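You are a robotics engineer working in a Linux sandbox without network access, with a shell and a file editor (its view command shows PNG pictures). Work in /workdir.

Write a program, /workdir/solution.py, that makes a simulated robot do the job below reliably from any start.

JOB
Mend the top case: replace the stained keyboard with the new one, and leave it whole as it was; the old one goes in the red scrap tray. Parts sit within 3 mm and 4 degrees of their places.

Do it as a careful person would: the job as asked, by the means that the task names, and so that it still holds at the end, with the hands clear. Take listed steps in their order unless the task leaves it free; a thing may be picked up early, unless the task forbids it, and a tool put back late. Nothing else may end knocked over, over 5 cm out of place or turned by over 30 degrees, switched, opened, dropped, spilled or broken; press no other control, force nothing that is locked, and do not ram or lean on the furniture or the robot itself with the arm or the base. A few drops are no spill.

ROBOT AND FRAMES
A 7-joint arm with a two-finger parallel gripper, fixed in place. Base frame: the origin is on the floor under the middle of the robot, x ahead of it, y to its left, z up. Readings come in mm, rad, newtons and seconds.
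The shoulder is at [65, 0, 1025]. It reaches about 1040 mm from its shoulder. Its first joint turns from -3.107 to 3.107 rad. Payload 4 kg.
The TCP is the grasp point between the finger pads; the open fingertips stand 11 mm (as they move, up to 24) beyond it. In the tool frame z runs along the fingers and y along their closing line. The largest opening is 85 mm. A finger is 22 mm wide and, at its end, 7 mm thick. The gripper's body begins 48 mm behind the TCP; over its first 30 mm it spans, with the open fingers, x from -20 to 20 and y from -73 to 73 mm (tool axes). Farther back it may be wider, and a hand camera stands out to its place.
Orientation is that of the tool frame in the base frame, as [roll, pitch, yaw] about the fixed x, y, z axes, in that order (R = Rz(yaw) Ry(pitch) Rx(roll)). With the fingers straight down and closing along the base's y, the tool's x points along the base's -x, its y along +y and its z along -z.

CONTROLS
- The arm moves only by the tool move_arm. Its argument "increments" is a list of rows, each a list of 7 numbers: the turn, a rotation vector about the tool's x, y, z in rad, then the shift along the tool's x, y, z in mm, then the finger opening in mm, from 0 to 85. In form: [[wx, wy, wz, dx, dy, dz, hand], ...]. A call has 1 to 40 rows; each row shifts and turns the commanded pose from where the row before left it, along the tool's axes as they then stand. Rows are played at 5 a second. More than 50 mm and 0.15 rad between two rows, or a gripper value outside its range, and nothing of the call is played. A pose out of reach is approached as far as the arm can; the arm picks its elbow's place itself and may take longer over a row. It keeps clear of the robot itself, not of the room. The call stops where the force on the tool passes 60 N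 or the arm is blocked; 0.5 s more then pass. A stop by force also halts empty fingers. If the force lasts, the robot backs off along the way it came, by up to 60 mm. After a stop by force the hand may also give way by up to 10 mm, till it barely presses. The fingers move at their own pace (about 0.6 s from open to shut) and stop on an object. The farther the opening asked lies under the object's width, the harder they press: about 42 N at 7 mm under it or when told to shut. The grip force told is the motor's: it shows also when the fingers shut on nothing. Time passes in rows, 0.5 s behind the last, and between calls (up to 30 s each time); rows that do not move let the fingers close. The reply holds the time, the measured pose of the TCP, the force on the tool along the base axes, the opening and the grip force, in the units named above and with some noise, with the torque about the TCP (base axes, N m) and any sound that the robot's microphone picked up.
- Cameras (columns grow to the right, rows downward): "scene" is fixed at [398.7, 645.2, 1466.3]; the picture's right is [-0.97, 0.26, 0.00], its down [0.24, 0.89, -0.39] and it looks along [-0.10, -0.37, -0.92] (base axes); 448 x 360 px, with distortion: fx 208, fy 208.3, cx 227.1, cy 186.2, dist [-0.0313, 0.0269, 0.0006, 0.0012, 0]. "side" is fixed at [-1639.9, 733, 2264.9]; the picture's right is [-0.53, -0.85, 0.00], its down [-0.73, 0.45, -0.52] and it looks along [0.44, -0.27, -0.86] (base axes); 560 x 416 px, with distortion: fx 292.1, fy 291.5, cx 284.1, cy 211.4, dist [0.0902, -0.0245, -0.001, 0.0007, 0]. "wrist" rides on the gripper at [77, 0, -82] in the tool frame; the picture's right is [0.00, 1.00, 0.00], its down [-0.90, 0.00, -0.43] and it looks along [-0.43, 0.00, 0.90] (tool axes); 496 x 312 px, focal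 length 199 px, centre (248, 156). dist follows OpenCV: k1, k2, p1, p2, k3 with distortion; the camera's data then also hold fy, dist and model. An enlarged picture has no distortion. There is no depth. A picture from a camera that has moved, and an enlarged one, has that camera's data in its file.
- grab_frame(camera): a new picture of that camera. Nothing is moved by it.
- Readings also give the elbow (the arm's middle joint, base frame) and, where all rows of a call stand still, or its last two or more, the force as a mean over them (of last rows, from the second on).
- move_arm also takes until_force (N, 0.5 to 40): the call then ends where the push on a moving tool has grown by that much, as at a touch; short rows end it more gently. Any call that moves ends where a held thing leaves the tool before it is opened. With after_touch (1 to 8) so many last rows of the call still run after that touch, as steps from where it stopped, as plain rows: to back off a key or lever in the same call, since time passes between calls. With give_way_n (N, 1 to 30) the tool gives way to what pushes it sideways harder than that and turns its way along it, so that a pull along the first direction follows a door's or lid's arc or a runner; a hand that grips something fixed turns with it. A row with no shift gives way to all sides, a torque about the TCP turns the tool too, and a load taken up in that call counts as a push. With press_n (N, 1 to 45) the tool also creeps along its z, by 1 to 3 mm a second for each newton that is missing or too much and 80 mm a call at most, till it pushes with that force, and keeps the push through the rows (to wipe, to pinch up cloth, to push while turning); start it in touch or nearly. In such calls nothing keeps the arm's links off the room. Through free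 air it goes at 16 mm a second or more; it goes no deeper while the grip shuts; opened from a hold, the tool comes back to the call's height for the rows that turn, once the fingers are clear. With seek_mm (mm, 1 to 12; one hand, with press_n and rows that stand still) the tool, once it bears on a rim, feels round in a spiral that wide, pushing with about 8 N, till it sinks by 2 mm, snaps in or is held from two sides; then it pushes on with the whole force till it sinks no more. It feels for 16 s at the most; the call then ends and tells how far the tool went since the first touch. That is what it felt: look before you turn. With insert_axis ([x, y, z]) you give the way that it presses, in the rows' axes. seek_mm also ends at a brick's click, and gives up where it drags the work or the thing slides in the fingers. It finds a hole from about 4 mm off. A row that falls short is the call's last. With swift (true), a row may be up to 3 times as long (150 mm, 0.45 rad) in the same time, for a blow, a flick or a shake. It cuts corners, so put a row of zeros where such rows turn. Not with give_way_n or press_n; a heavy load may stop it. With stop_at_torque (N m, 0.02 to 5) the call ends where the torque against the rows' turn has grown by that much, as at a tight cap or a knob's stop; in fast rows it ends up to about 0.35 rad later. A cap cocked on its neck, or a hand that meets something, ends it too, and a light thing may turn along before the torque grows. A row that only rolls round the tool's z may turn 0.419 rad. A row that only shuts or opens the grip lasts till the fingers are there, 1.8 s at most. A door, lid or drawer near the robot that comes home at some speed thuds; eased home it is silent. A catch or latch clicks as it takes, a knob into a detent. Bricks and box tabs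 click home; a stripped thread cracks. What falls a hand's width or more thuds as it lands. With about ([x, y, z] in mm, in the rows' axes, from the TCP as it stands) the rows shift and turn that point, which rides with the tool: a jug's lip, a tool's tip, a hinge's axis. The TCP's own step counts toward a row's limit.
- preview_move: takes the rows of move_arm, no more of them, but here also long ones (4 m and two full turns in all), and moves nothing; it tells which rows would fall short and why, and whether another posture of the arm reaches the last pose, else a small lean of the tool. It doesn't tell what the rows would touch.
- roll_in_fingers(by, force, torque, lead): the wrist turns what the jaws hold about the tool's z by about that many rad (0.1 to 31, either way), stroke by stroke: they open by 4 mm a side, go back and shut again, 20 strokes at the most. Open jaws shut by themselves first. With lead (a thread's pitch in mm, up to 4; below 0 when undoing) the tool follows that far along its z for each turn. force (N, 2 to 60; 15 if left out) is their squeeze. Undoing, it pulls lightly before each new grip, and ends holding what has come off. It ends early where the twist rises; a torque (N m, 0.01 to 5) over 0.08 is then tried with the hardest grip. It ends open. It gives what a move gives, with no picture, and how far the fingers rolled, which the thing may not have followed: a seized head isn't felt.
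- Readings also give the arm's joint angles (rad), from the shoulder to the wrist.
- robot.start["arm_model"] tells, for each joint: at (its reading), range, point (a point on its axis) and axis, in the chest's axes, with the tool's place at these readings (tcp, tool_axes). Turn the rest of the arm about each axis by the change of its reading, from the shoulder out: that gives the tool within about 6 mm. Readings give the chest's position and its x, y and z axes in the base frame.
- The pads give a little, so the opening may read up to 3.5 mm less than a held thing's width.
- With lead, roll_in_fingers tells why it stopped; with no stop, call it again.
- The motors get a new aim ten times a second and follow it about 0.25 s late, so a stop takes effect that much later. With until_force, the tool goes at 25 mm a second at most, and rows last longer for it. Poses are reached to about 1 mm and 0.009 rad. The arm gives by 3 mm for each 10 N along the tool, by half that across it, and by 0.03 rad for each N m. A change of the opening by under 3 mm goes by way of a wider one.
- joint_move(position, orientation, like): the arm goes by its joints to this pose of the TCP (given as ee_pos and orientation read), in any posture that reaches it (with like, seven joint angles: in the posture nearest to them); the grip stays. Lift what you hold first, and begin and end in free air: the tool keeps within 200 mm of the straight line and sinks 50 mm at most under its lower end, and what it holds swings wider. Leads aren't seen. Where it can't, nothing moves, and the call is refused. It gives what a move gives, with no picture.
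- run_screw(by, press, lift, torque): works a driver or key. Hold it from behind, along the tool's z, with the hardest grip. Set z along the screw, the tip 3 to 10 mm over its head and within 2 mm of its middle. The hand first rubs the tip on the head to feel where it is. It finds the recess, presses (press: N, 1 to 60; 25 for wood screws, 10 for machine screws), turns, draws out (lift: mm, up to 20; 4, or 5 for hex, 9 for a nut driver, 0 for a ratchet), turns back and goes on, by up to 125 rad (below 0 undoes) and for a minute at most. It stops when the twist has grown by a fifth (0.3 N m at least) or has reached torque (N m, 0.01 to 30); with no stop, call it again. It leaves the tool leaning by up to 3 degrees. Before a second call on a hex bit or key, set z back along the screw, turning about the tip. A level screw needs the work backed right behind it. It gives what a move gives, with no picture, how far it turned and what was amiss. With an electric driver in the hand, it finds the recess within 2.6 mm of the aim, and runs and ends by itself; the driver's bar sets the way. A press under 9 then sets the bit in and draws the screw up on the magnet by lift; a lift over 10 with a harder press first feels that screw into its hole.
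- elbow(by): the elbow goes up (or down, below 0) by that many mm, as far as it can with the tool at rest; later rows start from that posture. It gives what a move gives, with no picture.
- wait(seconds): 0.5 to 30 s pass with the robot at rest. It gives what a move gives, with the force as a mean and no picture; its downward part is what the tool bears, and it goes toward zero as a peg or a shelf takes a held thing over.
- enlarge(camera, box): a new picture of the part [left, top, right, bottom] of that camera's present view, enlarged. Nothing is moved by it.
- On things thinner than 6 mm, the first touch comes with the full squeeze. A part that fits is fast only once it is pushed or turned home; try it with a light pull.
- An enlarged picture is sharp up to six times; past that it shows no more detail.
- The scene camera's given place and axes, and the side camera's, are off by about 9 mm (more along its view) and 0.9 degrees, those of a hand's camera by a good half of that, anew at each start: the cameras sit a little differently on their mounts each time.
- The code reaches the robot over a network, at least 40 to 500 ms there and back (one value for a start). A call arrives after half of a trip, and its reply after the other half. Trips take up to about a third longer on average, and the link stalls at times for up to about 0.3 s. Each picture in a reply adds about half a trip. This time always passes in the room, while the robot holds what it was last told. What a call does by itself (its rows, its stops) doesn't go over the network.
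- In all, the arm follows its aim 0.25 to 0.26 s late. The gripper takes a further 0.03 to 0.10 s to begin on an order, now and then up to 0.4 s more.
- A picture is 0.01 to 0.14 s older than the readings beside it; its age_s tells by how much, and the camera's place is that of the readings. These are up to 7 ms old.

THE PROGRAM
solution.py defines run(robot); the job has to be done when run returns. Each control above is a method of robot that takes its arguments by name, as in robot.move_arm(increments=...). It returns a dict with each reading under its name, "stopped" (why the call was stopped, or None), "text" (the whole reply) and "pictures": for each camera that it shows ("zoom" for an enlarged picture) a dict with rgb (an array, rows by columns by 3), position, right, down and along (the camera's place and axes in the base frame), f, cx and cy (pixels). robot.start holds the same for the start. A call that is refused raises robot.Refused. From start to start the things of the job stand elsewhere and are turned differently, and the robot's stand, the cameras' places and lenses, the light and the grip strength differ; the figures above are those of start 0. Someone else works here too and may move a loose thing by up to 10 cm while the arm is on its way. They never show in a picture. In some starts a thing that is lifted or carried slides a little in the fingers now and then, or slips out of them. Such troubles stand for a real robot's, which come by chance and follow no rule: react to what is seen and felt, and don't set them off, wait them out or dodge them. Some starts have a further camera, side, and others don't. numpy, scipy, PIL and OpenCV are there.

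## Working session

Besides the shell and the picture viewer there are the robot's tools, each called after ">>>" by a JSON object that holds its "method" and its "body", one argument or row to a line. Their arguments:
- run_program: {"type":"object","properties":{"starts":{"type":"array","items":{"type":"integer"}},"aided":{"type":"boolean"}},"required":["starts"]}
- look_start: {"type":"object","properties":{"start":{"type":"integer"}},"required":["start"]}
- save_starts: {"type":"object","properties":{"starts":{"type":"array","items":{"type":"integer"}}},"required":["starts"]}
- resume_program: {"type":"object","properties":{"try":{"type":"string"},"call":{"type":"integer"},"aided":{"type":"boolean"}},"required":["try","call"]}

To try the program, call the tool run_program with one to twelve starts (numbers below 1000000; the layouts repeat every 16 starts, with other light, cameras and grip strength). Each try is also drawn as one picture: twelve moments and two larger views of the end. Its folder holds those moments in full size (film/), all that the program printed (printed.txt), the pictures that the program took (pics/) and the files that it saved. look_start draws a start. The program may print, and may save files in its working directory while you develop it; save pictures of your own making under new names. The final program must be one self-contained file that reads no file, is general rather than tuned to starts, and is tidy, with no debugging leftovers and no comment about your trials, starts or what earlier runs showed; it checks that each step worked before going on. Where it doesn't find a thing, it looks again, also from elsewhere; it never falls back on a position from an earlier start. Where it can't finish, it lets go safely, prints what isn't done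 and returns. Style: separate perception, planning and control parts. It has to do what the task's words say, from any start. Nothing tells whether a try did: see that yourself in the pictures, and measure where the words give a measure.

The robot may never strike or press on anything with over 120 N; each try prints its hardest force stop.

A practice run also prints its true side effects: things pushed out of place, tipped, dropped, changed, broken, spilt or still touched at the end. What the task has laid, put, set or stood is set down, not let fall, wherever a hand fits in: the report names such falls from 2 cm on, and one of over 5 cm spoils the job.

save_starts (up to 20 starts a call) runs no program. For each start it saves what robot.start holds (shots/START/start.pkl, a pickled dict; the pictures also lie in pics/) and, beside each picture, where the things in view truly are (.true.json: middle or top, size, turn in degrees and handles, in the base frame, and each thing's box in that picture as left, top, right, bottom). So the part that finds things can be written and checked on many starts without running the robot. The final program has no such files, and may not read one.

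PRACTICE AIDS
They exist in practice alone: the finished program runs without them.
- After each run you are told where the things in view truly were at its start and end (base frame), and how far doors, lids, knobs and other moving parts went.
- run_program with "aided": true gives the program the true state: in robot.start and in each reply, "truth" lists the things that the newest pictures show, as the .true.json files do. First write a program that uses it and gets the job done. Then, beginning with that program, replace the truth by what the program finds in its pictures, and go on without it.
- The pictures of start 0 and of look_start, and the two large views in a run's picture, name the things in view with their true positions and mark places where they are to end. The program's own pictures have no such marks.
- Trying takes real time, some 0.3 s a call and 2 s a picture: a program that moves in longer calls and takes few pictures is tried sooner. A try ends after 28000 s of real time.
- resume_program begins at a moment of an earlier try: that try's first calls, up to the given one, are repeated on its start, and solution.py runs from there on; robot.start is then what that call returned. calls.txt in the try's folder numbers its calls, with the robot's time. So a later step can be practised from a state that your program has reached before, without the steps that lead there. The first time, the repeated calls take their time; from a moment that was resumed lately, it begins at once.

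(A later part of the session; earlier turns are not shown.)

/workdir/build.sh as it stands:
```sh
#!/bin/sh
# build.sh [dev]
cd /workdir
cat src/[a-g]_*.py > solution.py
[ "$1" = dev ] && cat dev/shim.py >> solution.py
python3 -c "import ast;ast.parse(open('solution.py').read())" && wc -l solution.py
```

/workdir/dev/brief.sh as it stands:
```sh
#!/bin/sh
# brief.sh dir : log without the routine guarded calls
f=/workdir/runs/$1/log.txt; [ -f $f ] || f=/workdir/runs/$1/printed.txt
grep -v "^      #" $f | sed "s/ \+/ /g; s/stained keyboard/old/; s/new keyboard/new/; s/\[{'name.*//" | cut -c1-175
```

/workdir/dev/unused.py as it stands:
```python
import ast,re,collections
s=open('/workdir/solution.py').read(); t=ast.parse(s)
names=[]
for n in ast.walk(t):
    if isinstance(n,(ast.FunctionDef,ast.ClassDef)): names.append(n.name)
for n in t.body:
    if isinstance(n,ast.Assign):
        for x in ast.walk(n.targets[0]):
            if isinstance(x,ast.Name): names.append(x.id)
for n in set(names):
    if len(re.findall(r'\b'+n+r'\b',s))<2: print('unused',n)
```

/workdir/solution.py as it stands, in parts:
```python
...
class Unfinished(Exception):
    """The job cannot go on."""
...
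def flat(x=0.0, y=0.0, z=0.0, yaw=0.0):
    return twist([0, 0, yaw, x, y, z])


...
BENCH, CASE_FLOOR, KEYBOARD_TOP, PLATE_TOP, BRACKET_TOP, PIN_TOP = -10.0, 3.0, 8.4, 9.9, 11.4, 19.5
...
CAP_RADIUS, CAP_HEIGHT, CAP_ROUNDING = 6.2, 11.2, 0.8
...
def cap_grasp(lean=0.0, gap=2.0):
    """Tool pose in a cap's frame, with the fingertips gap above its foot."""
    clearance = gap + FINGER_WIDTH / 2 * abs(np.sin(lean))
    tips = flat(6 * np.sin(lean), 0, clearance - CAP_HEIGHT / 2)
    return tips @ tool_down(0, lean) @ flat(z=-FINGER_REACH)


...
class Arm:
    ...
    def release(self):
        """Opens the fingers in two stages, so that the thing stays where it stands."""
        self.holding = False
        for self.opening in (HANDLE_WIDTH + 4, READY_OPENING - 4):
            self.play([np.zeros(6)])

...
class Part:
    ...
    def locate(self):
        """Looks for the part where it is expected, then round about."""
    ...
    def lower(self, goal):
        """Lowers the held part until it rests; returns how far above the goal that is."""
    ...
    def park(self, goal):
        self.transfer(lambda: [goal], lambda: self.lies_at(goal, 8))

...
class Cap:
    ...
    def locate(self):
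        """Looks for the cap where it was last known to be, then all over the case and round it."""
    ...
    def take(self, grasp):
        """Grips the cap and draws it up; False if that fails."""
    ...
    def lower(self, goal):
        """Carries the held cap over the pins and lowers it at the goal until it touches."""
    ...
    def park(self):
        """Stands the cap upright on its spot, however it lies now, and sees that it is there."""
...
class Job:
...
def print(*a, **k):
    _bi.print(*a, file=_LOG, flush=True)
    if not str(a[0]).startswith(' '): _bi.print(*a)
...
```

>>> {"method": "run_program", "body": {
  "starts": [4003,4005,4002,5001],
  "aided": true
}}

```text
start 4003: the program ran to its end; ended at 1103 s after 710 calls; force stops 0; side effects: none; picture: runs/032_start4003/film.png
truly, at the start (base frame, mm): new keyboard middle [581.0, 305.0, 751.0], turned -9.0 degrees; backing plate middle [525.0, -10.0, 764.0], turned -90.0 degrees; steel bracket middle [525.0, 143.0, 765.0], turned -90.0 degrees; retaining cap middle [481.0, 154.0, 767.0], turned -90.0 degrees; retaining cap middle [569.0, 154.0, 767.0], turned -90.0 degrees; retaining cap middle [481.0, -174.0, 766.0], turned -90.0 degrees; retaining cap middle [569.0, -174.0, 766.0], turned -90.0 degrees; stained keyboard middle [525.0, -10.0, 764.0], turned -90.0 degrees; red scrap tray top [457.0, -316.0, 744.0], turned -94.0 degrees; red scrap tray middle [457.0, -316.0, 752.0], turned -94.0 degrees
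truly, at the end (base frame, mm): new keyboard middle [524.0, -10.0, 764.0], turned -90.0 degrees; backing plate middle [526.0, -9.0, 764.0], turned -90.0 degrees; steel bracket middle [525.0, 144.0, 765.0], turned -90.0 degrees; retaining cap middle [569.0, 154.0, 767.0], turned -107.0 degrees; retaining cap middle [481.0, 154.0, 767.0], turned -159.0 degrees; retaining cap middle [569.0, -174.0, 766.0], turned 165.0 degrees; retaining cap middle [481.0, -174.0, 766.0], turned -51.0 degrees; stained keyboard middle [460.0, -315.0, 755.0], turned 176.0 degrees; red scrap tray top [457.0, -316.0, 744.0], turned -94.0 degrees; leaflet middle [793.0, -56.0, 873.0], turned -101.0 degrees; red scrap tray middle [457.0, -316.0, 752.0], turned -94.0 degrees
truly, parts that move: brown mailer right inner wall turns from 90 (shut) to 0 (open) degrees: 0 at the start, 0 to 0 on the way, 0 at the end; brown mailer right wall top turns from 90 (shut) to 0 (open) degrees: 0 at the start, 0 to 0 on the way, 0 at the end; brown mailer right outer wall turns from 90 (shut) to 0 (open) degrees: 0 at the start, 0 to 0 on the way, 0 at the end; brown mailer right back ear turns from 90 (shut) to 0 (open) degrees: 0 at the start, 0 to 0 on the way, 0 at the end
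INJECTED at [-137.18   -3.4    57.7 ] y93.01 rp[-179.68   -0.  ]
The bracket has slipped out of the fingers.
INJECTED at [  0.12 -67.91  61.6 ] y-179.90 rp[-179.96    0.  ]
The stained keyboard has slipped out of the fingers.
INJECTED at [-58.97 -60.92  62.8 ] y27.00 rp[179.39   0.  ]
The new keyboard has slipped out of the fingers.
The keyboard is replaced.
END clock 1103.2 calls 710 views 184 cpu 123 max q [1.26 1.03 1.31 2.48 1.03 1.32 1.86] min elbow 1236.7 min q2 q6 [0.19 0.17]

start 4005: the program ran to its end; ended at 967 s after 612 calls; force stops 0; side effects: none; picture: runs/032_start4005/film.png
truly, at the start (base frame, mm): new keyboard middle [534.0, 359.0, 751.0], turned 180.0 degrees; backing plate middle [525.0, 40.0, 764.0], turned -90.0 degrees; steel bracket middle [525.0, 193.0, 765.0], turned -90.0 degrees; retaining cap middle [481.0, 204.0, 767.0], turned -90.0 degrees; retaining cap middle [569.0, 204.0, 767.0], turned -90.0 degrees; retaining cap middle [481.0, -124.0, 766.0], turned -90.0 degrees; retaining cap middle [569.0, -124.0, 766.0], turned -90.0 degrees; stained keyboard middle [525.0, 40.0, 764.0], turned -90.0 degrees; red scrap tray top [465.0, -303.0, 744.0], turned -85.0 degrees; leaflet middle [793.0, -58.0, 873.0], turned -80.0 degrees
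truly, at the end (base frame, mm): new keyboard middle [526.0, 41.0, 764.0], turned -90.0 degrees; backing plate middle [525.0, 40.0, 764.0], turned -90.0 degrees; steel bracket middle [525.0, 193.0, 765.0], turned -90.0 degrees; retaining cap middle [569.0, 204.0, 767.0], turned 165.0 degrees; retaining cap middle [481.0, 204.0, 767.0], turned -80.0 degrees; retaining cap middle [481.0, -124.0, 766.0], turned -90.0 degrees; retaining cap middle [569.0, -124.0, 766.0], turned -90.0 degrees; stained keyboard middle [465.0, -301.0, 755.0], turned -175.0 degrees; red scrap tray top [465.0, -303.0, 744.0], turned -85.0 degrees; leaflet middle [793.0, -58.0, 873.0], turned -80.0 degrees; red scrap tray middle [465.0, -303.0, 752.0], turned -85.0 degrees
truly, parts that move: brown mailer right inner wall turns from 90 (shut) to 0 (open) degrees: 0 at the start, 0 to 0 on the way, 0 at the end; brown mailer right back ear turns from 90 (shut) to 0 (open) degrees: 0 at the start, 0 to 0 on the way, 0 at the end; brown mailer right outer wall turns from 90 (shut) to 0 (open) degrees: 0 at the start, 0 to 0 on the way, 0 at the end; brown mailer right lid wing turns from 90 (shut) to 0 (open) degrees: 0 at the start, 0 to 0 on the way, 0 at the end; brown mailer right front ear turns from 90 (shut) to 0 (open) degrees: -0 at the start, -0 to -0 on the way, -0 at the end
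INJECTED at [-113.8   -80.12   53.7 ] y90.06 rp[-179.91    0.  ]
The near left cap has slipped out of the fingers.
INJECTED at [-104.    -85.01   52.  ] y90.17 rp[179.79  -0.  ]
The far left cap has slipped out of the fingers.
INJECTED at [-120.78  -10.73   56.8 ] y98.54 rp[179.97  -0.  ]
The bracket has slipped out of the fingers.
INJECTED at [  -0.98 -197.11   56.7 ] y-179.93 rp[179.97  -0.  ]
The plate has slipped out of the fingers.
The keyboard is replaced.
END clock 966.4 calls 612 views 147 cpu 116 max q [1.29 0.98 1.06 2.46 0.92 1.12 1.59] min elbow 1256.3 min q2 q6 [0.2  0.14]

start 4002: the program ran to its end; ended at 1028 s after 612 calls; force stops 0; side effects: none; picture: runs/032_start4002/film.png
truly, at the start (base frame, mm): new keyboard middle [193.0, 685.0, 751.0], turned -113.0 degrees; backing plate middle [449.0, 506.0, 764.0], turned -45.0 degrees; steel bracket middle [341.0, 614.0, 765.0], turned -45.0 degrees; retaining cap middle [302.0, 590.0, 767.0], turned -45.0 degrees; retaining cap middle [364.0, 653.0, 767.0], turned -45.0 degrees; retaining cap middle [534.0, 359.0, 766.0], turned -45.0 degrees; retaining cap middle [596.0, 421.0, 766.0], turned -45.0 degrees; stained keyboard middle [449.0, 506.0, 764.0], turned -45.0 degrees; red scrap tray top [624.0, 251.0, 744.0], turned -55.0 degrees; red scrap tray middle [624.0, 251.0, 752.0], turned -55.0 degrees
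truly, at the end (base frame, mm): new keyboard middle [449.0, 506.0, 764.0], turned -45.0 degrees; backing plate middle [449.0, 506.0, 764.0], turned -45.0 degrees; steel bracket middle [341.0, 614.0, 765.0], turned -45.0 degrees; retaining cap middle [302.0, 590.0, 767.0], turned -67.0 degrees; retaining cap middle [364.0, 653.0, 767.0], turned -45.0 degrees; retaining cap middle [534.0, 359.0, 766.0], turned -45.0 degrees; retaining cap middle [596.0, 421.0, 766.0], turned -45.0 degrees; stained keyboard middle [623.0, 252.0, 755.0], turned -146.0 degrees; red scrap tray top [624.0, 251.0, 744.0], turned -55.0 degrees; leaflet middle [663.0, 699.0, 873.0], turned -49.0 degrees; red scrap tray middle [624.0, 251.0, 752.0], turned -55.0 degrees
truly, parts that move: brown mailer right inner wall turns from 90 (shut) to 0 (open) degrees: 0 at the start, 0 to 0 on the way, 0 at the end; brown mailer right outer wall turns from 90 (shut) to 0 (open) degrees: 0 at the start, 0 to 0 on the way, 0 at the end; brown mailer right back ear turns from 90 (shut) to 0 (open) degrees: 0 at the start, 0 to 0 on the way, 0 at the end; brown mailer right front ear turns from 90 (shut) to 0 (open) degrees: -0 at the start, -0 to -0 on the way, -0 at the end
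INJECTED at [-113.52  -79.54   52.92] y90.16 rp[-179.91    0.  ]
The near left cap has slipped out of the fingers.
INJECTED at [ -0.06 -67.33  62.62] y179.83 rp[-179.62    0.  ]
The stained keyboard has slipped out of the fingers.
INJECTED at [-262.91  -57.1    63.02] y111.42 rp[-179.91    0.  ]
The new keyboard has slipped out of the fingers.
INJECTED at [-164.58  -43.94   52.82] y90.45 rp[179.79  -0.  ]
The near left cap has slipped out of the fingers.
The keyboard is replaced.
END clock 1027.5 calls 612 views 175 cpu 138 max q [1.78 1.34 1.21 2.09 1.06 1.59 2.06] min elbow 1116.6 min q2 q6 [0.23 0.3 ]

start 5001: the program ran to its end; ended at 850 s after 500 calls; force stops 0; side effects: none; picture: runs/032_start5001/film.png
truly, at the start (base frame, mm): new keyboard middle [184.0, 511.0, 751.0], turned 55.0 degrees; backing plate middle [449.0, 364.0, 764.0], turned -45.0 degrees; steel bracket middle [341.0, 472.0, 765.0], turned -45.0 degrees; retaining cap middle [534.0, 217.0, 766.0], turned -45.0 degrees; retaining cap middle [596.0, 280.0, 766.0], turned -45.0 degrees; stained keyboard middle [449.0, 364.0, 764.0], turned -45.0 degrees; red scrap tray top [638.0, 71.0, 744.0], turned -42.0 degrees; red scrap tray middle [638.0, 71.0, 752.0], turned -42.0 degrees
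truly, at the end (base frame, mm): new keyboard middle [449.0, 364.0, 764.0], turned -45.0 degrees; backing plate middle [449.0, 365.0, 764.0], turned -45.0 degrees; steel bracket middle [341.0, 473.0, 765.0], turned -45.0 degrees; retaining cap middle [302.0, 449.0, 767.0], turned -45.0 degrees; retaining cap middle [364.0, 511.0, 767.0], turned -46.0 degrees; retaining cap middle [534.0, 217.0, 766.0], turned -45.0 degrees; retaining cap middle [596.0, 280.0, 766.0], turned -46.0 degrees; stained keyboard middle [637.0, 73.0, 755.0], turned -131.0 degrees; red scrap tray top [638.0, 71.0, 744.0], turned -42.0 degrees; leaflet middle [649.0, 521.0, 873.0], turned -49.0 degrees; red scrap tray middle [638.0, 71.0, 752.0], turned -42.0 degrees
truly, parts that move: brown mailer right inner wall turns from 90 (shut) to 0 (open) degrees: 0 at the start, 0 to 0 on the way, 0 at the end; brown mailer right wall top turns from 90 (shut) to 0 (open) degrees: 0 at the start, 0 to 0 on the way, 0 at the end
INJECTED at [155.85 -20.02  53.64] y90.21 rp[-179.79   -0.  ]
The far right cap has slipped out of the fingers.
INJECTED at [ 0.15  2.32 57.94] y0.08 rp[179.91   0.  ]
The plate has slipped out of the fingers.
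INJECTED at [ -0.63 -67.61  60.94] y-179.90 rp[-179.91    0.  ]
The stained keyboard has slipped out of the fingers.
INJECTED at [-235.17  -64.44   62.34] y100.12 rp[-179.91    0.  ]
The new keyboard has slipped out of the fingers.
The keyboard is replaced.
END clock 849.8 calls 500 views 110 cpu 43 max q [1.42 0.95 1.11 2.27 0.49 1.16 1.59] min elbow 1266.5 min q2 q6 [0.23 0.24]
```

```bash
cd /workdir && cat > dev/x9.py <<'E'

# ---- dev only: stands caps beside the ribs, the tab and a pin, and has them fetched again
def _awkward(self):
    case = self.bench.case
    places = [(-160.5, 7, BRACKET_TOP, 0, -6), (10, 10, PLATE_TOP, np.pi / 2, -6), (-131, 0, PLATE_TOP, 0, 6), (152, -44, PLATE_TOP, 0, -6)]
    for cap in self.caps: cap.park()
    for cap, (x, y, z, yaw, shift) in zip(self.caps, places):
        goal = case @ flat(x, y, z + CAP_HEIGHT / 2, yaw)
        cap.take(flat(shift) @ cap_grasp()); cap.lower(goal); self.arm.release()
        cap.pose = goal @ flat(12, 9)
        print('PUT', cap.name, x, y)
        cap.locate(); cap.park()
        print('BACK', cap.name)
    raise Unfinished('the test is over')
Job.remove_the_caps = _awkward
E
./build.sh dev; cat dev/x9.py >> solution.py
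```

```text
1708 solution.py
```

>>> {"method": "run_program", "body": {
  "starts": [4003,4006],
  "aided": true
}}

```text
start 4003: the program ran to its end; ended at 437 s after 299 calls; force stops 0; side effects: none; picture: runs/033_start4003/film.png
truly, at the start (base frame, mm): new keyboard middle [581.0, 305.0, 751.0], turned -9.0 degrees; backing plate middle [525.0, -10.0, 764.0], turned -90.0 degrees; steel bracket middle [525.0, 143.0, 765.0], turned -90.0 degrees; retaining cap middle [481.0, 154.0, 767.0], turned -90.0 degrees; retaining cap middle [569.0, 154.0, 767.0], turned -90.0 degrees; retaining cap middle [481.0, -174.0, 766.0], turned -90.0 degrees; retaining cap middle [569.0, -174.0, 766.0], turned -90.0 degrees; stained keyboard middle [525.0, -10.0, 764.0], turned -90.0 degrees; red scrap tray top [457.0, -316.0, 744.0], turned -94.0 degrees; red scrap tray middle [457.0, -316.0, 752.0], turned -94.0 degrees
truly, at the end (base frame, mm): new keyboard middle [581.0, 305.0, 751.0], turned -9.0 degrees; backing plate middle [525.0, -10.0, 764.0], turned -90.0 degrees; steel bracket middle [525.0, 143.0, 765.0], turned -90.0 degrees; retaining cap middle [445.0, 99.0, 758.0], turned 119.0 degrees; retaining cap middle [445.0, 136.0, 758.0], turned 90.0 degrees; retaining cap middle [442.0, -119.0, 758.0], turned -90.0 degrees; retaining cap middle [444.0, -156.0, 758.0], turned -90.0 degrees; stained keyboard middle [525.0, -10.0, 764.0], turned -90.0 degrees; red scrap tray top [457.0, -316.0, 744.0], turned -94.0 degrees; leaflet middle [793.0, -56.0, 873.0], turned -101.0 degrees; address label middle [555.0, 510.0, 815.0], turned -90.0 degrees; red scrap tray middle [457.0, -316.0, 752.0], turned -94.0 degrees; label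 feeder middle [581.0, 510.0, 777.0], turned -90.0 degrees
PUT near right cap -160.5 7
BACK near right cap
PUT far right cap 10 10
BACK far right cap
PUT far left cap -131 0
BACK far left cap
PUT near left cap 152 -44
BACK near left cap
Stopped, because the test is over. Not done:  awkward, remove the bracket, remove the plate, scrap the old keyboard, fit the new keyboard, refit the plate, refit the bracket, refit the caps, check the result.
END clock 437.3 calls 299 views 67 cpu 33 max q [0.97 0.85 1.31 2.18 0.53 1.31 1.65] min elbow 1306.2 min q2 q6 [0.28 0.23]

start 4006: the program ran to its end; ended at 499 s after 302 calls; force stops 0; side effects: none; picture: runs/033_start4006/film.png
truly, at the start (base frame, mm): new keyboard middle [196.0, 669.0, 751.0], turned 59.0 degrees; backing plate middle [484.0, 470.0, 764.0], turned -45.0 degrees; steel bracket middle [376.0, 578.0, 765.0], turned -45.0 degrees; retaining cap middle [337.0, 555.0, 767.0], turned -45.0 degrees; retaining cap middle [400.0, 617.0, 767.0], turned -45.0 degrees; retaining cap middle [569.0, 323.0, 766.0], turned -45.0 degrees; retaining cap middle [631.0, 385.0, 766.0], turned -45.0 degrees; stained keyboard middle [484.0, 470.0, 764.0], turned -45.0 degrees; red scrap tray top [690.0, 200.0, 744.0], turned -44.0 degrees
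truly, at the end (base frame, mm): new keyboard middle [196.0, 669.0, 751.0], turned 59.0 degrees; backing plate middle [484.0, 470.0, 764.0], turned -45.0 degrees; steel bracket middle [376.0, 579.0, 765.0], turned -45.0 degrees; retaining cap middle [352.0, 490.0, 758.0], turned -44.0 degrees; retaining cap middle [322.0, 515.0, 758.0], turned -45.0 degrees; retaining cap middle [503.0, 335.0, 758.0], turned 135.0 degrees; retaining cap middle [530.0, 311.0, 758.0], turned -46.0 degrees; stained keyboard middle [484.0, 470.0, 764.0], turned -45.0 degrees; red scrap tray top [690.0, 200.0, 744.0], turned -44.0 degrees; leaflet middle [746.0, 585.0, 873.0], turned -50.0 degrees; address label middle [138.0, 859.0, 815.0], turned -45.0 degrees
PUT near right cap -160.5 7
BACK near right cap
PUT far right cap 10 10
BACK far right cap
PUT far left cap -131 0
BACK far left cap
PUT near left cap 152 -44
BACK near left cap
Stopped, because the test is over. Not done:  awkward, remove the bracket, remove the plate, scrap the old keyboard, fit the new keyboard, refit the plate, refit the bracket, refit the caps, check the result.
END clock 498.6 calls 302 views 75 cpu 38 max q [1.44 1.26 1.16 1.7  0.87 1.48 1.66] min elbow 1149.7 min q2 q6 [0.4  0.38]
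```

```bash
cd /workdir && ./build.sh; for r in 033_start4003 033_start4006; do echo == $r; sh dev/brief.sh $r | sed -n '/PUT/,$p' | grep -vE "identify" | cut -c1-140; done
```

```text
1619 solution.py
== 033_start4003
PUT near right cap -160.5 7
 located near right cap upright [-162.44 9.06 17.34] y90.00 rp[0. 0.] | true-est xy [-0.2 -0.7] yaw -0.0 tilt 0 z [761.0, 772.0]
 v36 cap near right cap True 0.92 [-162.44 9.03 17.34] y0.00 rp[0. 0.] | true-est xy [-0.2 -0.7] yaw -0.0 tilt 0 z [761.0, 772.0]
 v37 cap near right cap True 1.00 [109.23 -82.99 8.6 ] y90.00 rp[0. 0.] | true-est xy [-0.3 0. ] yaw -0.0 tilt 0 z [753.0, 764.0]
BACK near right cap
 v38 cap far right cap True 1.00 [146.64 -80.81 8.6 ] y90.00 rp[0. 0.] | true-est xy [-0.5 0.4] yaw -0.0 tilt 0 z [753.0, 764.0]
PUT far right cap 10 10
 located far right cap upright [10.35 10.85 15.79] y90.00 rp[0. 0.] | true-est xy [-0.1 0.1] yaw -0.0 tilt 0 z [760.0, 771.0]
 v46 cap far right cap True 0.75 [10.35 10.95 15.79] y90.00 rp[0. 0.] | true-est xy [-0.2 0.1] yaw -0.0 tilt 0 z [760.0, 771.0]
 v47 cap far right cap True 1.00 [145.83 -81.4 8.6 ] y90.00 rp[0. 0.] | true-est xy [ 0.1 -0.4] yaw -0.0 tilt 0 z [753.0, 764.0]
BACK far right cap
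 v48 cap far left cap True 1.00 [-145.5 -83. 8.6] y90.00 rp[0. 0.] | true-est xy [-0.2 0.3] yaw -0.0 tilt 0 z [753.0, 764.0]
PUT far left cap -131 0
 located far left cap upright [-129.42 0.73 16.33] y90.00 rp[0. 0.] | true-est xy [0.1 0.4] yaw -0.0 tilt 9 z [760.0, 773.0]
 v56 cap far left cap True 0.92 [-129.47 0.79 16.33] y180.00 rp[0. 0.] | true-est xy [0. 0.3] yaw -0.0 tilt 9 z [760.0, 773.0]
 v57 cap far left cap True 0.95 [-146.02 -80.8 8.6 ] y90.00 rp[0. 0.] | true-est xy [ 0.6 -0.2] yaw -0.0 tilt 0 z [753.0, 764.0]
BACK far left cap
 v58 cap near left cap True 0.96 [-107.65 -83.05 8.6 ] y90.00 rp[0. 0.] | true-est xy [-0.1 0.2] yaw -0.0 tilt 0 z [753.0, 764.0]
PUT near left cap 152 -44
 located near left cap upright [149.59 -43.05 15.39] y90.00 rp[0. 0.] | true-est xy [-0.3 -0.6] yaw -0.0 tilt 0 z [760.0, 771.0]
 v66 cap near left cap True 1.00 [149.9 -42.91 15.39] y150.00 rp[0. 0.] | true-est xy [-0.4 -0.3] yaw 30.0 tilt 0 z [760.0, 771.0]
 v67 cap near left cap True 1.00 [-108.7 -80.6 8.6] y90.00 rp[0. 0.] | true-est xy [0.4 0.1] yaw 29.0 tilt 0 z [753.0, 764.0]
BACK near left cap
Stopped, because the test is over. Not done: awkward, remove the bracket, remove the plate, scrap the old keyboard, fit the new, refit the p
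END clock 437.3 calls 299 views 67 cpu 33 max q [0.97 0.85 1.31 2.18 0.53 1.31 1.65] min elbow 1306.2 min q2 q6 [0.28 0.23]
== 033_start4006
PUT near right cap -160.5 7
 located near right cap upright [-160.46 6.38 17.02] y90.00 rp[0. 0.] | true-est xy [-0.6 -0.1] yaw -0.0 tilt 0 z [761.0, 772.0]
 v36 cap near right cap True 1.00 [-160.37 6.93 17.02] y180.00 rp[0. 0.] | true-est xy [-1.1 -0.5] yaw -0.0 tilt 0 z [761.0, 772.0]
 v37 cap near right cap True 1.00 [108.69 -83.01 8.6 ] y90.00 rp[0. 0.] | true-est xy [0.2 0.4] yaw -0.0 tilt 0 z [753.0, 764.0]
BACK near right cap
 v38 cap far right cap True 1.00 [145.11 -83.88 8.6 ] y90.00 rp[0. 0.] | true-est xy [0. 0.7] yaw -1.0 tilt 0 z [753.0, 764.0]
PUT far right cap 10 10
 located far right cap upright [11.32 10.21 16.26] y90.00 rp[0. 0.] | true-est xy [-0.8 -0.4] yaw -1.0 tilt 0 z [760.0, 771.0]
 v46 cap far right cap True 0.77 [11.23 10.2 16.26] y90.00 rp[0. 0.] | true-est xy [-0.8 -0.5] yaw -1.0 tilt 0 z [760.0, 771.0]
 v47 cap far right cap True 1.00 [145.08 -80.4 8.6 ] y90.00 rp[0. 0.] | true-est xy [-0.4 0.2] yaw -1.0 tilt 0 z [753.0, 764.0]
BACK far right cap
 v48 cap far left cap True 1.00 [-145.69 -81.3 8.6 ] y90.00 rp[0. 0.] | true-est xy [-0.1 0.3] yaw -0.0 tilt 0 z [753.0, 764.0]
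PUT far left cap -131 0
 located far left cap upright [-130.12 0.48 16.42] y90.00 rp[0. 0.] | true-est xy [0.1 0.5] yaw -0.0 tilt 10 z [760.0, 773.0]
 v56 cap far left cap False 0.42 [-130.12 0.48 16.42] y0.00 rp[0. 0.] | true-est xy [0.1 0.5] yaw -0.0 tilt 10 z [760.0, 773.0]
 take FAILED far left cap
 located far left cap upright [-130.07 0.64 16.94] y90.00 rp[0. 0.] | true-est xy [-0.1 0.4] yaw -0.0 tilt 10 z [760.0, 773.0]
 v64 cap far left cap True 0.46 [-130.79 0.31 16.94] y-0.00 rp[0. 0.] | true-est xy [0.7 0.1] yaw -0.0 tilt 10 z [760.0, 773.0]
 v65 cap far left cap True 1.00 [-146.16 -83.72 8.6 ] y90.00 rp[0. 0.] | true-est xy [-0.1 0.7] yaw -0.0 tilt 0 z [753.0, 764.0]
BACK far left cap
 v66 cap near left cap True 0.91 [-107.4 -82.76 8.6 ] y90.00 rp[0. 0.] | true-est xy [-0.2 0.4] yaw -0.0 tilt 0 z [753.0, 764.0]
PUT near left cap 152 -44
 located near left cap upright [152.04 -44.06 15.9 ] y90.00 rp[0. 0.] | true-est xy [-0. 0.4] yaw -0.0 tilt 0 z [760.0, 771.0]
 v74 cap near left cap True 1.00 [151.63 -43.88 15.9 ] y-0.00 rp[0. 0.] | true-est xy [0.1 0. ] yaw -0.0 tilt 0 z [760.0, 771.0]
 v75 cap near left cap True 0.77 [-107.75 -80.19 8.6 ] y90.00 rp[0. 0.] | true-est xy [0.3 0.4] yaw 1.0 tilt 0 z [753.0, 764.0]
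BACK near left cap
Stopped, because the test is over. Not done: awkward, remove the bracket, remove the plate, scrap the old keyboard, fit the new, refit the p
END clock 498.6 calls 302 views 75 cpu 38 max q [1.44 1.26 1.16 1.7 0.87 1.48 1.66] min elbow 1149.7 min q2 q6 [0.4 0.38]
```

```bash
cd /workdir && cat src/[a-g]_*.py | cmp - solution.py && cp solution.py dev/final_v3.py && grep -nE "truth|pickle|open\(|INJECT|shim" solution.py; python3 dev/unused.py; awk 'length>100' solution.py
```

```text
(no output)
```

>>> {"method": "run_program", "body": {
  "starts": [4008,4009,4010,4011,4012,4013,4014,4015],
  "aided": false
}}

```text
start 4008: the program ran to its end; ended at 640 s after 385 calls; force stops 0; side effects: none; picture: runs/034_start4008/film.png
truly, at the start (base frame, mm): new keyboard middle [221.0, 648.0, 751.0], turned 56.0 degrees; backing plate middle [484.0, 470.0, 764.0], turned -45.0 degrees; steel bracket middle [376.0, 579.0, 765.0], turned -45.0 degrees; retaining cap middle [337.0, 555.0, 767.0], turned -45.0 degrees; stained keyboard middle [484.0, 470.0, 764.0], turned -45.0 degrees; red scrap tray top [676.0, 215.0, 744.0], turned -46.0 degrees
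truly, at the end (base frame, mm): new keyboard middle [486.0, 471.0, 764.0], turned -45.0 degrees; backing plate middle [484.0, 471.0, 764.0], turned -45.0 degrees; steel bracket middle [376.0, 579.0, 765.0], turned -45.0 degrees; retaining cap middle [337.0, 555.0, 767.0], turned -46.0 degrees; retaining cap middle [399.0, 617.0, 767.0], turned -45.0 degrees; retaining cap middle [569.0, 323.0, 766.0], turned -45.0 degrees; retaining cap middle [631.0, 386.0, 766.0], turned -45.0 degrees; stained keyboard middle [677.0, 215.0, 755.0], turned -136.0 degrees; red scrap tray top [676.0, 215.0, 744.0], turned -46.0 degrees; leaflet middle [626.0, 681.0, 873.0], turned -46.0 degrees; red scrap tray middle [676.0, 215.0, 752.0], turned -46.0 degrees
truly, parts that move: brown mailer right inner wall turns from 90 (shut) to 0 (open) degrees: 0 at the start, 0 to 0 on the way, 0 at the end; brown mailer right wall top turns from 90 (shut) to 0 (open) degrees: 0 at the start, 0 to 0 on the way, 0 at the end
The keyboard is replaced.

start 4009: the program ran to its end; ended at 696 s after 437 calls; force stops 0; side effects: none; picture: runs/034_start4009/film.png
truly, at the start (base frame, mm): new keyboard middle [184.0, 511.0, 751.0], turned 55.0 degrees; backing plate middle [449.0, 364.0, 764.0], turned -45.0 degrees; steel bracket middle [341.0, 472.0, 765.0], turned -45.0 degrees; retaining cap middle [302.0, 449.0, 767.0], turned -45.0 degrees; stained keyboard middle [449.0, 364.0, 764.0], turned -45.0 degrees; red scrap tray top [638.0, 71.0, 744.0], turned -42.0 degrees; address label middle [102.0, 753.0, 815.0], turned -45.0 degrees; label feeder middle [121.0, 772.0, 777.0], turned -45.0 degrees
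truly, at the end (base frame, mm): new keyboard middle [450.0, 364.0, 764.0], turned -45.0 degrees; backing plate middle [449.0, 364.0, 764.0], turned -45.0 degrees; steel bracket middle [341.0, 472.0, 765.0], turned -45.0 degrees; retaining cap middle [302.0, 449.0, 767.0], turned -45.0 degrees; retaining cap middle [364.0, 511.0, 767.0], turned -45.0 degrees; retaining cap middle [534.0, 217.0, 766.0], turned -44.0 degrees; retaining cap middle [596.0, 280.0, 766.0], turned -45.0 degrees; stained keyboard middle [638.0, 72.0, 755.0], turned -132.0 degrees; red scrap tray top [638.0, 71.0, 744.0], turned -42.0 degrees; leaflet middle [649.0, 521.0, 873.0], turned -49.0 degrees; red scrap tray middle [638.0, 71.0, 752.0], turned -42.0 degrees
truly, parts that move: brown mailer right inner wall turns from 90 (shut) to 0 (open) degrees: 0 at the start, 0 to 0 on the way, 0 at the end
The bracket has slipped out of the fingers.
The bracket has slipped out of the fingers.
The keyboard is replaced.

start 4010: the program ran to its end; ended at 822 s after 489 calls; force stops 0; side effects: none; picture: runs/034_start4010/film.png
truly, at the start (base frame, mm): new keyboard middle [114.0, 633.0, 751.0], turned 51.0 degrees; backing plate middle [378.0, 435.0, 764.0], turned -45.0 degrees; steel bracket middle [270.0, 543.0, 765.0], turned -45.0 degrees; retaining cap middle [231.0, 520.0, 767.0], turned -45.0 degrees; retaining cap middle [293.0, 582.0, 767.0], turned -45.0 degrees; retaining cap middle [463.0, 288.0, 766.0], turned -45.0 degrees; retaining cap middle [525.0, 350.0, 766.0], turned -45.0 degrees; stained keyboard middle [378.0, 435.0, 764.0], turned -45.0 degrees; red scrap tray top [601.0, 179.0, 744.0], turned -43.0 degrees; leaflet middle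 [517.0, 671.0, 873.0], turned -34.0 degrees
truly, at the end (base frame, mm): new keyboard middle [380.0, 435.0, 764.0], turned -45.0 degrees; backing plate middle [378.0, 435.0, 764.0], turned -45.0 degrees; steel bracket middle [271.0, 543.0, 765.0], turned -45.0 degrees; retaining cap middle [231.0, 520.0, 767.0], turned -45.0 degrees; retaining cap middle [293.0, 582.0, 767.0], turned -45.0 degrees; retaining cap middle [463.0, 288.0, 766.0], turned -27.0 degrees; retaining cap middle [525.0, 350.0, 765.0], turned -37.0 degrees; stained keyboard middle [600.0, 180.0, 755.0], turned -134.0 degrees; red scrap tray top [601.0, 179.0, 744.0], turned -43.0 degrees; leaflet middle [517.0, 671.0, 873.0], turned -34.0 degrees; red scrap tray middle [601.0, 179.0, 752.0], turned -43.0 degrees
truly, parts that move: brown mailer right inner wall turns from 90 (shut) to 0 (open) degrees: 0 at the start, 0 to 0 on the way, 0 at the end; brown mailer right wall top turns from 90 (shut) to 0 (open) degrees: 0 at the start, 0 to 0 on the way, 0 at the end; brown mailer right outer wall turns from 90 (shut) to 0 (open) degrees: 0 at the start, 0 to 0 on the way, 0 at the end; brown mailer right back ear turns from 90 (shut) to 0 (open) degrees: 0 at the start, 0 to 0 on the way, 0 at the end
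The plate has slipped out of the fingers.
The plate has slipped out of the fingers.
The stained keyboard has slipped out of the fingers.
The keyboard is replaced.

start 4011: the program ran to its end; ended at 623 s after 400 calls; force stops 0; side effects: none; picture: runs/034_start4011/film.png
truly, at the start (base frame, mm): new keyboard middle [190.0, 565.0, 751.0], turned -126.0 degrees; backing plate middle [484.0, 400.0, 764.0], turned -45.0 degrees; steel bracket middle [376.0, 508.0, 765.0], turned -45.0 degrees; retaining cap middle [569.0, 253.0, 766.0], turned -45.0 degrees; retaining cap middle [631.0, 315.0, 766.0], turned -45.0 degrees; stained keyboard middle [484.0, 400.0, 764.0], turned -45.0 degrees; red scrap tray top [689.0, 142.0, 744.0], turned -45.0 degrees; red scrap tray middle [689.0, 142.0, 752.0], turned -45.0 degrees; laptop drive middle [474.0, -375.0, 903.0], turned -38.0 degrees; wireless card middle [679.0, -353.0, 901.0], turned -38.0 degrees; laptop drive middle [403.0, -445.0, 903.0], turned -45.0 degrees
truly, at the end (base frame, mm): new keyboard middle [483.0, 400.0, 764.0], turned -45.0 degrees; backing plate middle [484.0, 400.0, 764.0], turned -45.0 degrees; steel bracket middle [376.0, 508.0, 765.0], turned -45.0 degrees; retaining cap middle [337.0, 485.0, 767.0], turned -45.0 degrees; retaining cap middle [399.0, 547.0, 767.0], turned -45.0 degrees; retaining cap middle [569.0, 253.0, 766.0], turned -45.0 degrees; retaining cap middle [631.0, 315.0, 766.0], turned -45.0 degrees; stained keyboard middle [689.0, 143.0, 755.0], turned -135.0 degrees; red scrap tray top [689.0, 142.0, 744.0], turned -45.0 degrees; leaflet middle [602.0, 620.0, 873.0], turned -42.0 degrees; red scrap tray middle [689.0, 142.0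, 752.0], turned -45.0 degrees
The keyboard is replaced.

start 4012: the program ran to its end; ended at 604 s after 413 calls; force stops 0; side effects: none; picture: runs/034_start4012/film.png
truly, at the start (base frame, mm): new keyboard middle [98.0, 697.0, 751.0], turned -113.0 degrees; backing plate middle [378.0, 506.0, 764.0], turned -45.0 degrees; steel bracket middle [270.0, 614.0, 765.0], turned -45.0 degrees; retaining cap middle [231.0, 590.0, 767.0], turned -45.0 degrees; retaining cap middle [293.0, 653.0, 767.0], turned -45.0 degrees; retaining cap middle [463.0, 359.0, 766.0], turned -45.0 degrees; retaining cap middle [525.0, 421.0, 766.0], turned -45.0 degrees; stained keyboard middle [378.0, 506.0, 764.0], turned -45.0 degrees; red scrap tray top [593.0, 237.0, 744.0], turned -39.0 degrees
truly, at the end (base frame, mm): new keyboard middle [379.0, 507.0, 764.0], turned -45.0 degrees; backing plate middle [379.0, 506.0, 764.0], turned -45.0 degrees; steel bracket middle [270.0, 614.0, 765.0], turned -45.0 degrees; retaining cap middle [231.0, 590.0, 767.0], turned -45.0 degrees; retaining cap middle [293.0, 653.0, 767.0], turned -42.0 degrees; retaining cap middle [463.0, 359.0, 766.0], turned -45.0 degrees; retaining cap middle [525.0, 421.0, 766.0], turned -44.0 degrees; stained keyboard middle [592.0, 238.0, 755.0], turned -129.0 degrees; red scrap tray top [593.0, 237.0, 744.0], turned -39.0 degrees; leaflet middle [541.0, 702.0, 873.0], turned -53.0 degrees; red scrap tray middle [593.0, 237.0, 752.0], turned -39.0 degrees
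truly, parts that move: brown mailer right inner wall turns from 90 (shut) to 0 (open) degrees: 0 at the start, 0 to 0 on the way, 0 at the end; brown mailer right wall top turns from 90 (shut) to 0 (open) degrees: 0 at the start, 0 to 0 on the way, 0 at the end; brown mailer right outer wall turns from 90 (shut) to 0 (open) degrees: 0 at the start, 0 to 0 on the way, 0 at the end; brown mailer right back ear turns from 90 (shut) to 0 (open) degrees: 0 at the start, 0 to 0 on the way, 0 at the end; brown mailer right front ear turns from 90 (shut) to 0 (open) degrees: -0 at the start, -0 to -0 on the way, -0 at the end; brown mailer right lid wing turns from 90 (shut) to 0 (open) degrees: 0 at the start, 0 to 0 on the way, 0 at the end
The keyboard is replaced.

start 4013: the program ran to its end; ended at 657 s after 389 calls; force stops 0; side effects: none; picture: runs/034_start4013/film.png
truly, at the start (base frame, mm): new keyboard middle [194.0, 705.0, 751.0], turned 44.0 degrees; backing plate middle [484.0, 470.0, 764.0], turned -45.0 degrees; steel bracket middle [376.0, 578.0, 765.0], turned -45.0 degrees; retaining cap middle [569.0, 323.0, 766.0], turned -45.0 degrees; stained keyboard middle [484.0, 470.0, 764.0], turned -45.0 degrees; red scrap tray top [679.0, 196.0, 744.0], turned -49.0 degrees; red scrap tray middle [679.0, 196.0, 752.0], turned -49.0 degrees
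truly, at the end (base frame, mm): new keyboard middle [485.0, 470.0, 764.0], turned -45.0 degrees; backing plate middle [484.0, 470.0, 764.0], turned -45.0 degrees; steel bracket middle [377.0, 579.0, 765.0], turned -45.0 degrees; retaining cap middle [337.0, 555.0, 767.0], turned -45.0 degrees; retaining cap middle [400.0, 617.0, 767.0], turned -45.0 degrees; retaining cap middle [569.0, 323.0, 766.0], turned -46.0 degrees; retaining cap middle [631.0, 385.0, 766.0], turned -45.0 degrees; stained keyboard middle [680.0, 198.0, 755.0], turned -138.0 degrees; red scrap tray top [679.0, 196.0, 744.0], turned -49.0 degrees; leaflet middle [702.0, 613.0, 873.0], turned -50.0 degrees; red scrap tray middle [679.0, 196.0, 752.0], turned -49.0 degrees
truly, parts that move: brown mailer right inner wall turns from 90 (shut) to 0 (open) degrees: 0 at the start, 0 to 0 on the way, 0 at the end; brown mailer right back ear turns from 90 (shut) to 0 (open) degrees: 0 at the start, 0 to 0 on the way, 0 at the end; brown mailer right outer wall turns from 90 (shut) to 0 (open) degrees: 0 at the start, 0 to 0 on the way, 0 at the end; brown mailer right lid wing turns from 90 (shut) to 0 (open) degrees: 0 at the start, 0 to 0 on the way, 0 at the end; brown mailer right front ear turns from 90 (shut) to 0 (open) degrees: -0 at the start, -0 to -0 on the way, -0 at the end
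The keyboard is replaced.

start 4014: the program ran to its end; ended at 640 s after 407 calls; force stops 0; side effects: none; picture: runs/034_start4014/film.png
truly, at the start (base frame, mm): new keyboard middle [231.0, 552.0, 751.0], turned 40.0 degrees; backing plate middle [484.0, 400.0, 764.0], turned -45.0 degrees; steel bracket middle [376.0, 508.0, 765.0], turned -45.0 degrees; retaining cap middle [569.0, 253.0, 766.0], turned -45.0 degrees; retaining cap middle [631.0, 315.0, 766.0], turned -45.0 degrees; stained keyboard middle [484.0, 400.0, 764.0], turned -45.0 degrees; red scrap tray top [664.0, 108.0, 744.0], turned -46.0 degrees; red scrap tray middle [664.0, 108.0, 752.0], turned -46.0 degrees
truly, at the end (base frame, mm): new keyboard middle [485.0, 400.0, 764.0], turned -45.0 degrees; backing plate middle [485.0, 399.0, 764.0], turned -45.0 degrees; steel bracket middle [377.0, 508.0, 765.0], turned -45.0 degrees; retaining cap middle [337.0, 485.0, 767.0], turned -45.0 degrees; retaining cap middle [399.0, 547.0, 767.0], turned -45.0 degrees; retaining cap middle [569.0, 253.0, 766.0], turned 1.0 degrees; retaining cap middle [631.0, 315.0, 766.0], turned -45.0 degrees; stained keyboard middle [664.0, 110.0, 755.0], turned -136.0 degrees; red scrap tray top [664.0, 108.0, 744.0], turned -46.0 degrees; leaflet middle [606.0, 619.0, 873.0], turned -39.0 degrees; red scrap tray middle [664.0, 108.0, 752.0], turned -46.0 degrees
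truly, parts that move: brown mailer right inner wall turns from 90 (shut) to 0 (open) degrees: 0 at the start, 0 to 0 on the way, 0 at the end; brown mailer right wall top turns from 90 (shut) to 0 (open) degrees: 0 at the start, 0 to 0 on the way, 0 at the end
The keyboard is replaced.

start 4015: the program ran to its end; ended at 651 s after 403 calls; force stops 0; side effects: none; picture: runs/034_start4015/film.png
truly, at the start (base frame, mm): new keyboard middle [205.0, 802.0, 751.0], turned -135.0 degrees; backing plate middle [378.0, 506.0, 764.0], turned -45.0 degrees; steel bracket middle [270.0, 614.0, 765.0], turned -45.0 degrees; retaining cap middle [231.0, 591.0, 767.0], turned -45.0 degrees; retaining cap middle [293.0, 653.0, 767.0], turned -45.0 degrees; stained keyboard middle [378.0, 506.0, 764.0], turned -45.0 degrees; red scrap tray top [580.0, 216.0, 744.0], turned -65.0 degrees
truly, at the end (base frame, mm): new keyboard middle [378.0, 507.0, 764.0], turned -45.0 degrees; backing plate middle [378.0, 505.0, 764.0], turned -45.0 degrees; steel bracket middle [270.0, 614.0, 765.0], turned -45.0 degrees; retaining cap middle [231.0, 591.0, 767.0], turned -45.0 degrees; retaining cap middle [293.0, 653.0, 767.0], turned -45.0 degrees; retaining cap middle [463.0, 359.0, 766.0], turned -45.0 degrees; retaining cap middle [525.0, 421.0, 766.0], turned -45.0 degrees; stained keyboard middle [579.0, 217.0, 755.0], turned -154.0 degrees; red scrap tray top [580.0, 216.0, 744.0], turned -65.0 degrees; leaflet middle [554.0, 713.0, 873.0], turned -48.0 degrees; red scrap tray middle [580.0, 216.0, 752.0], turned -65.0 degrees
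truly, parts that move: brown mailer right inner wall turns from 90 (shut) to 0 (open) degrees: 0 at the start, 0 to 0 on the way, 0 at the end; brown mailer right wall top turns from 90 (shut) to 0 (open) degrees: 0 at the start, 0 to 0 on the way, 0 at the end; brown mailer right lid wing turns from 90 (shut) to 0 (open) degrees: 0 at the start, 0 to 0 on the way, 0 at the end; brown mailer right back ear turns from 90 (shut) to 0 (open) degrees: 0 at the start, 0 to 0 on the way, 0 at the end; brown mailer right outer wall turns from 90 (shut) to 0 (open) degrees: 0 at the start, 0 to 0 on the way, 0 at the end; brown mailer right front ear turns from 90 (shut) to 0 (open) degrees: -0 at the start, -0 to -0 on the way, -0 at the end
The keyboard is replaced.
```

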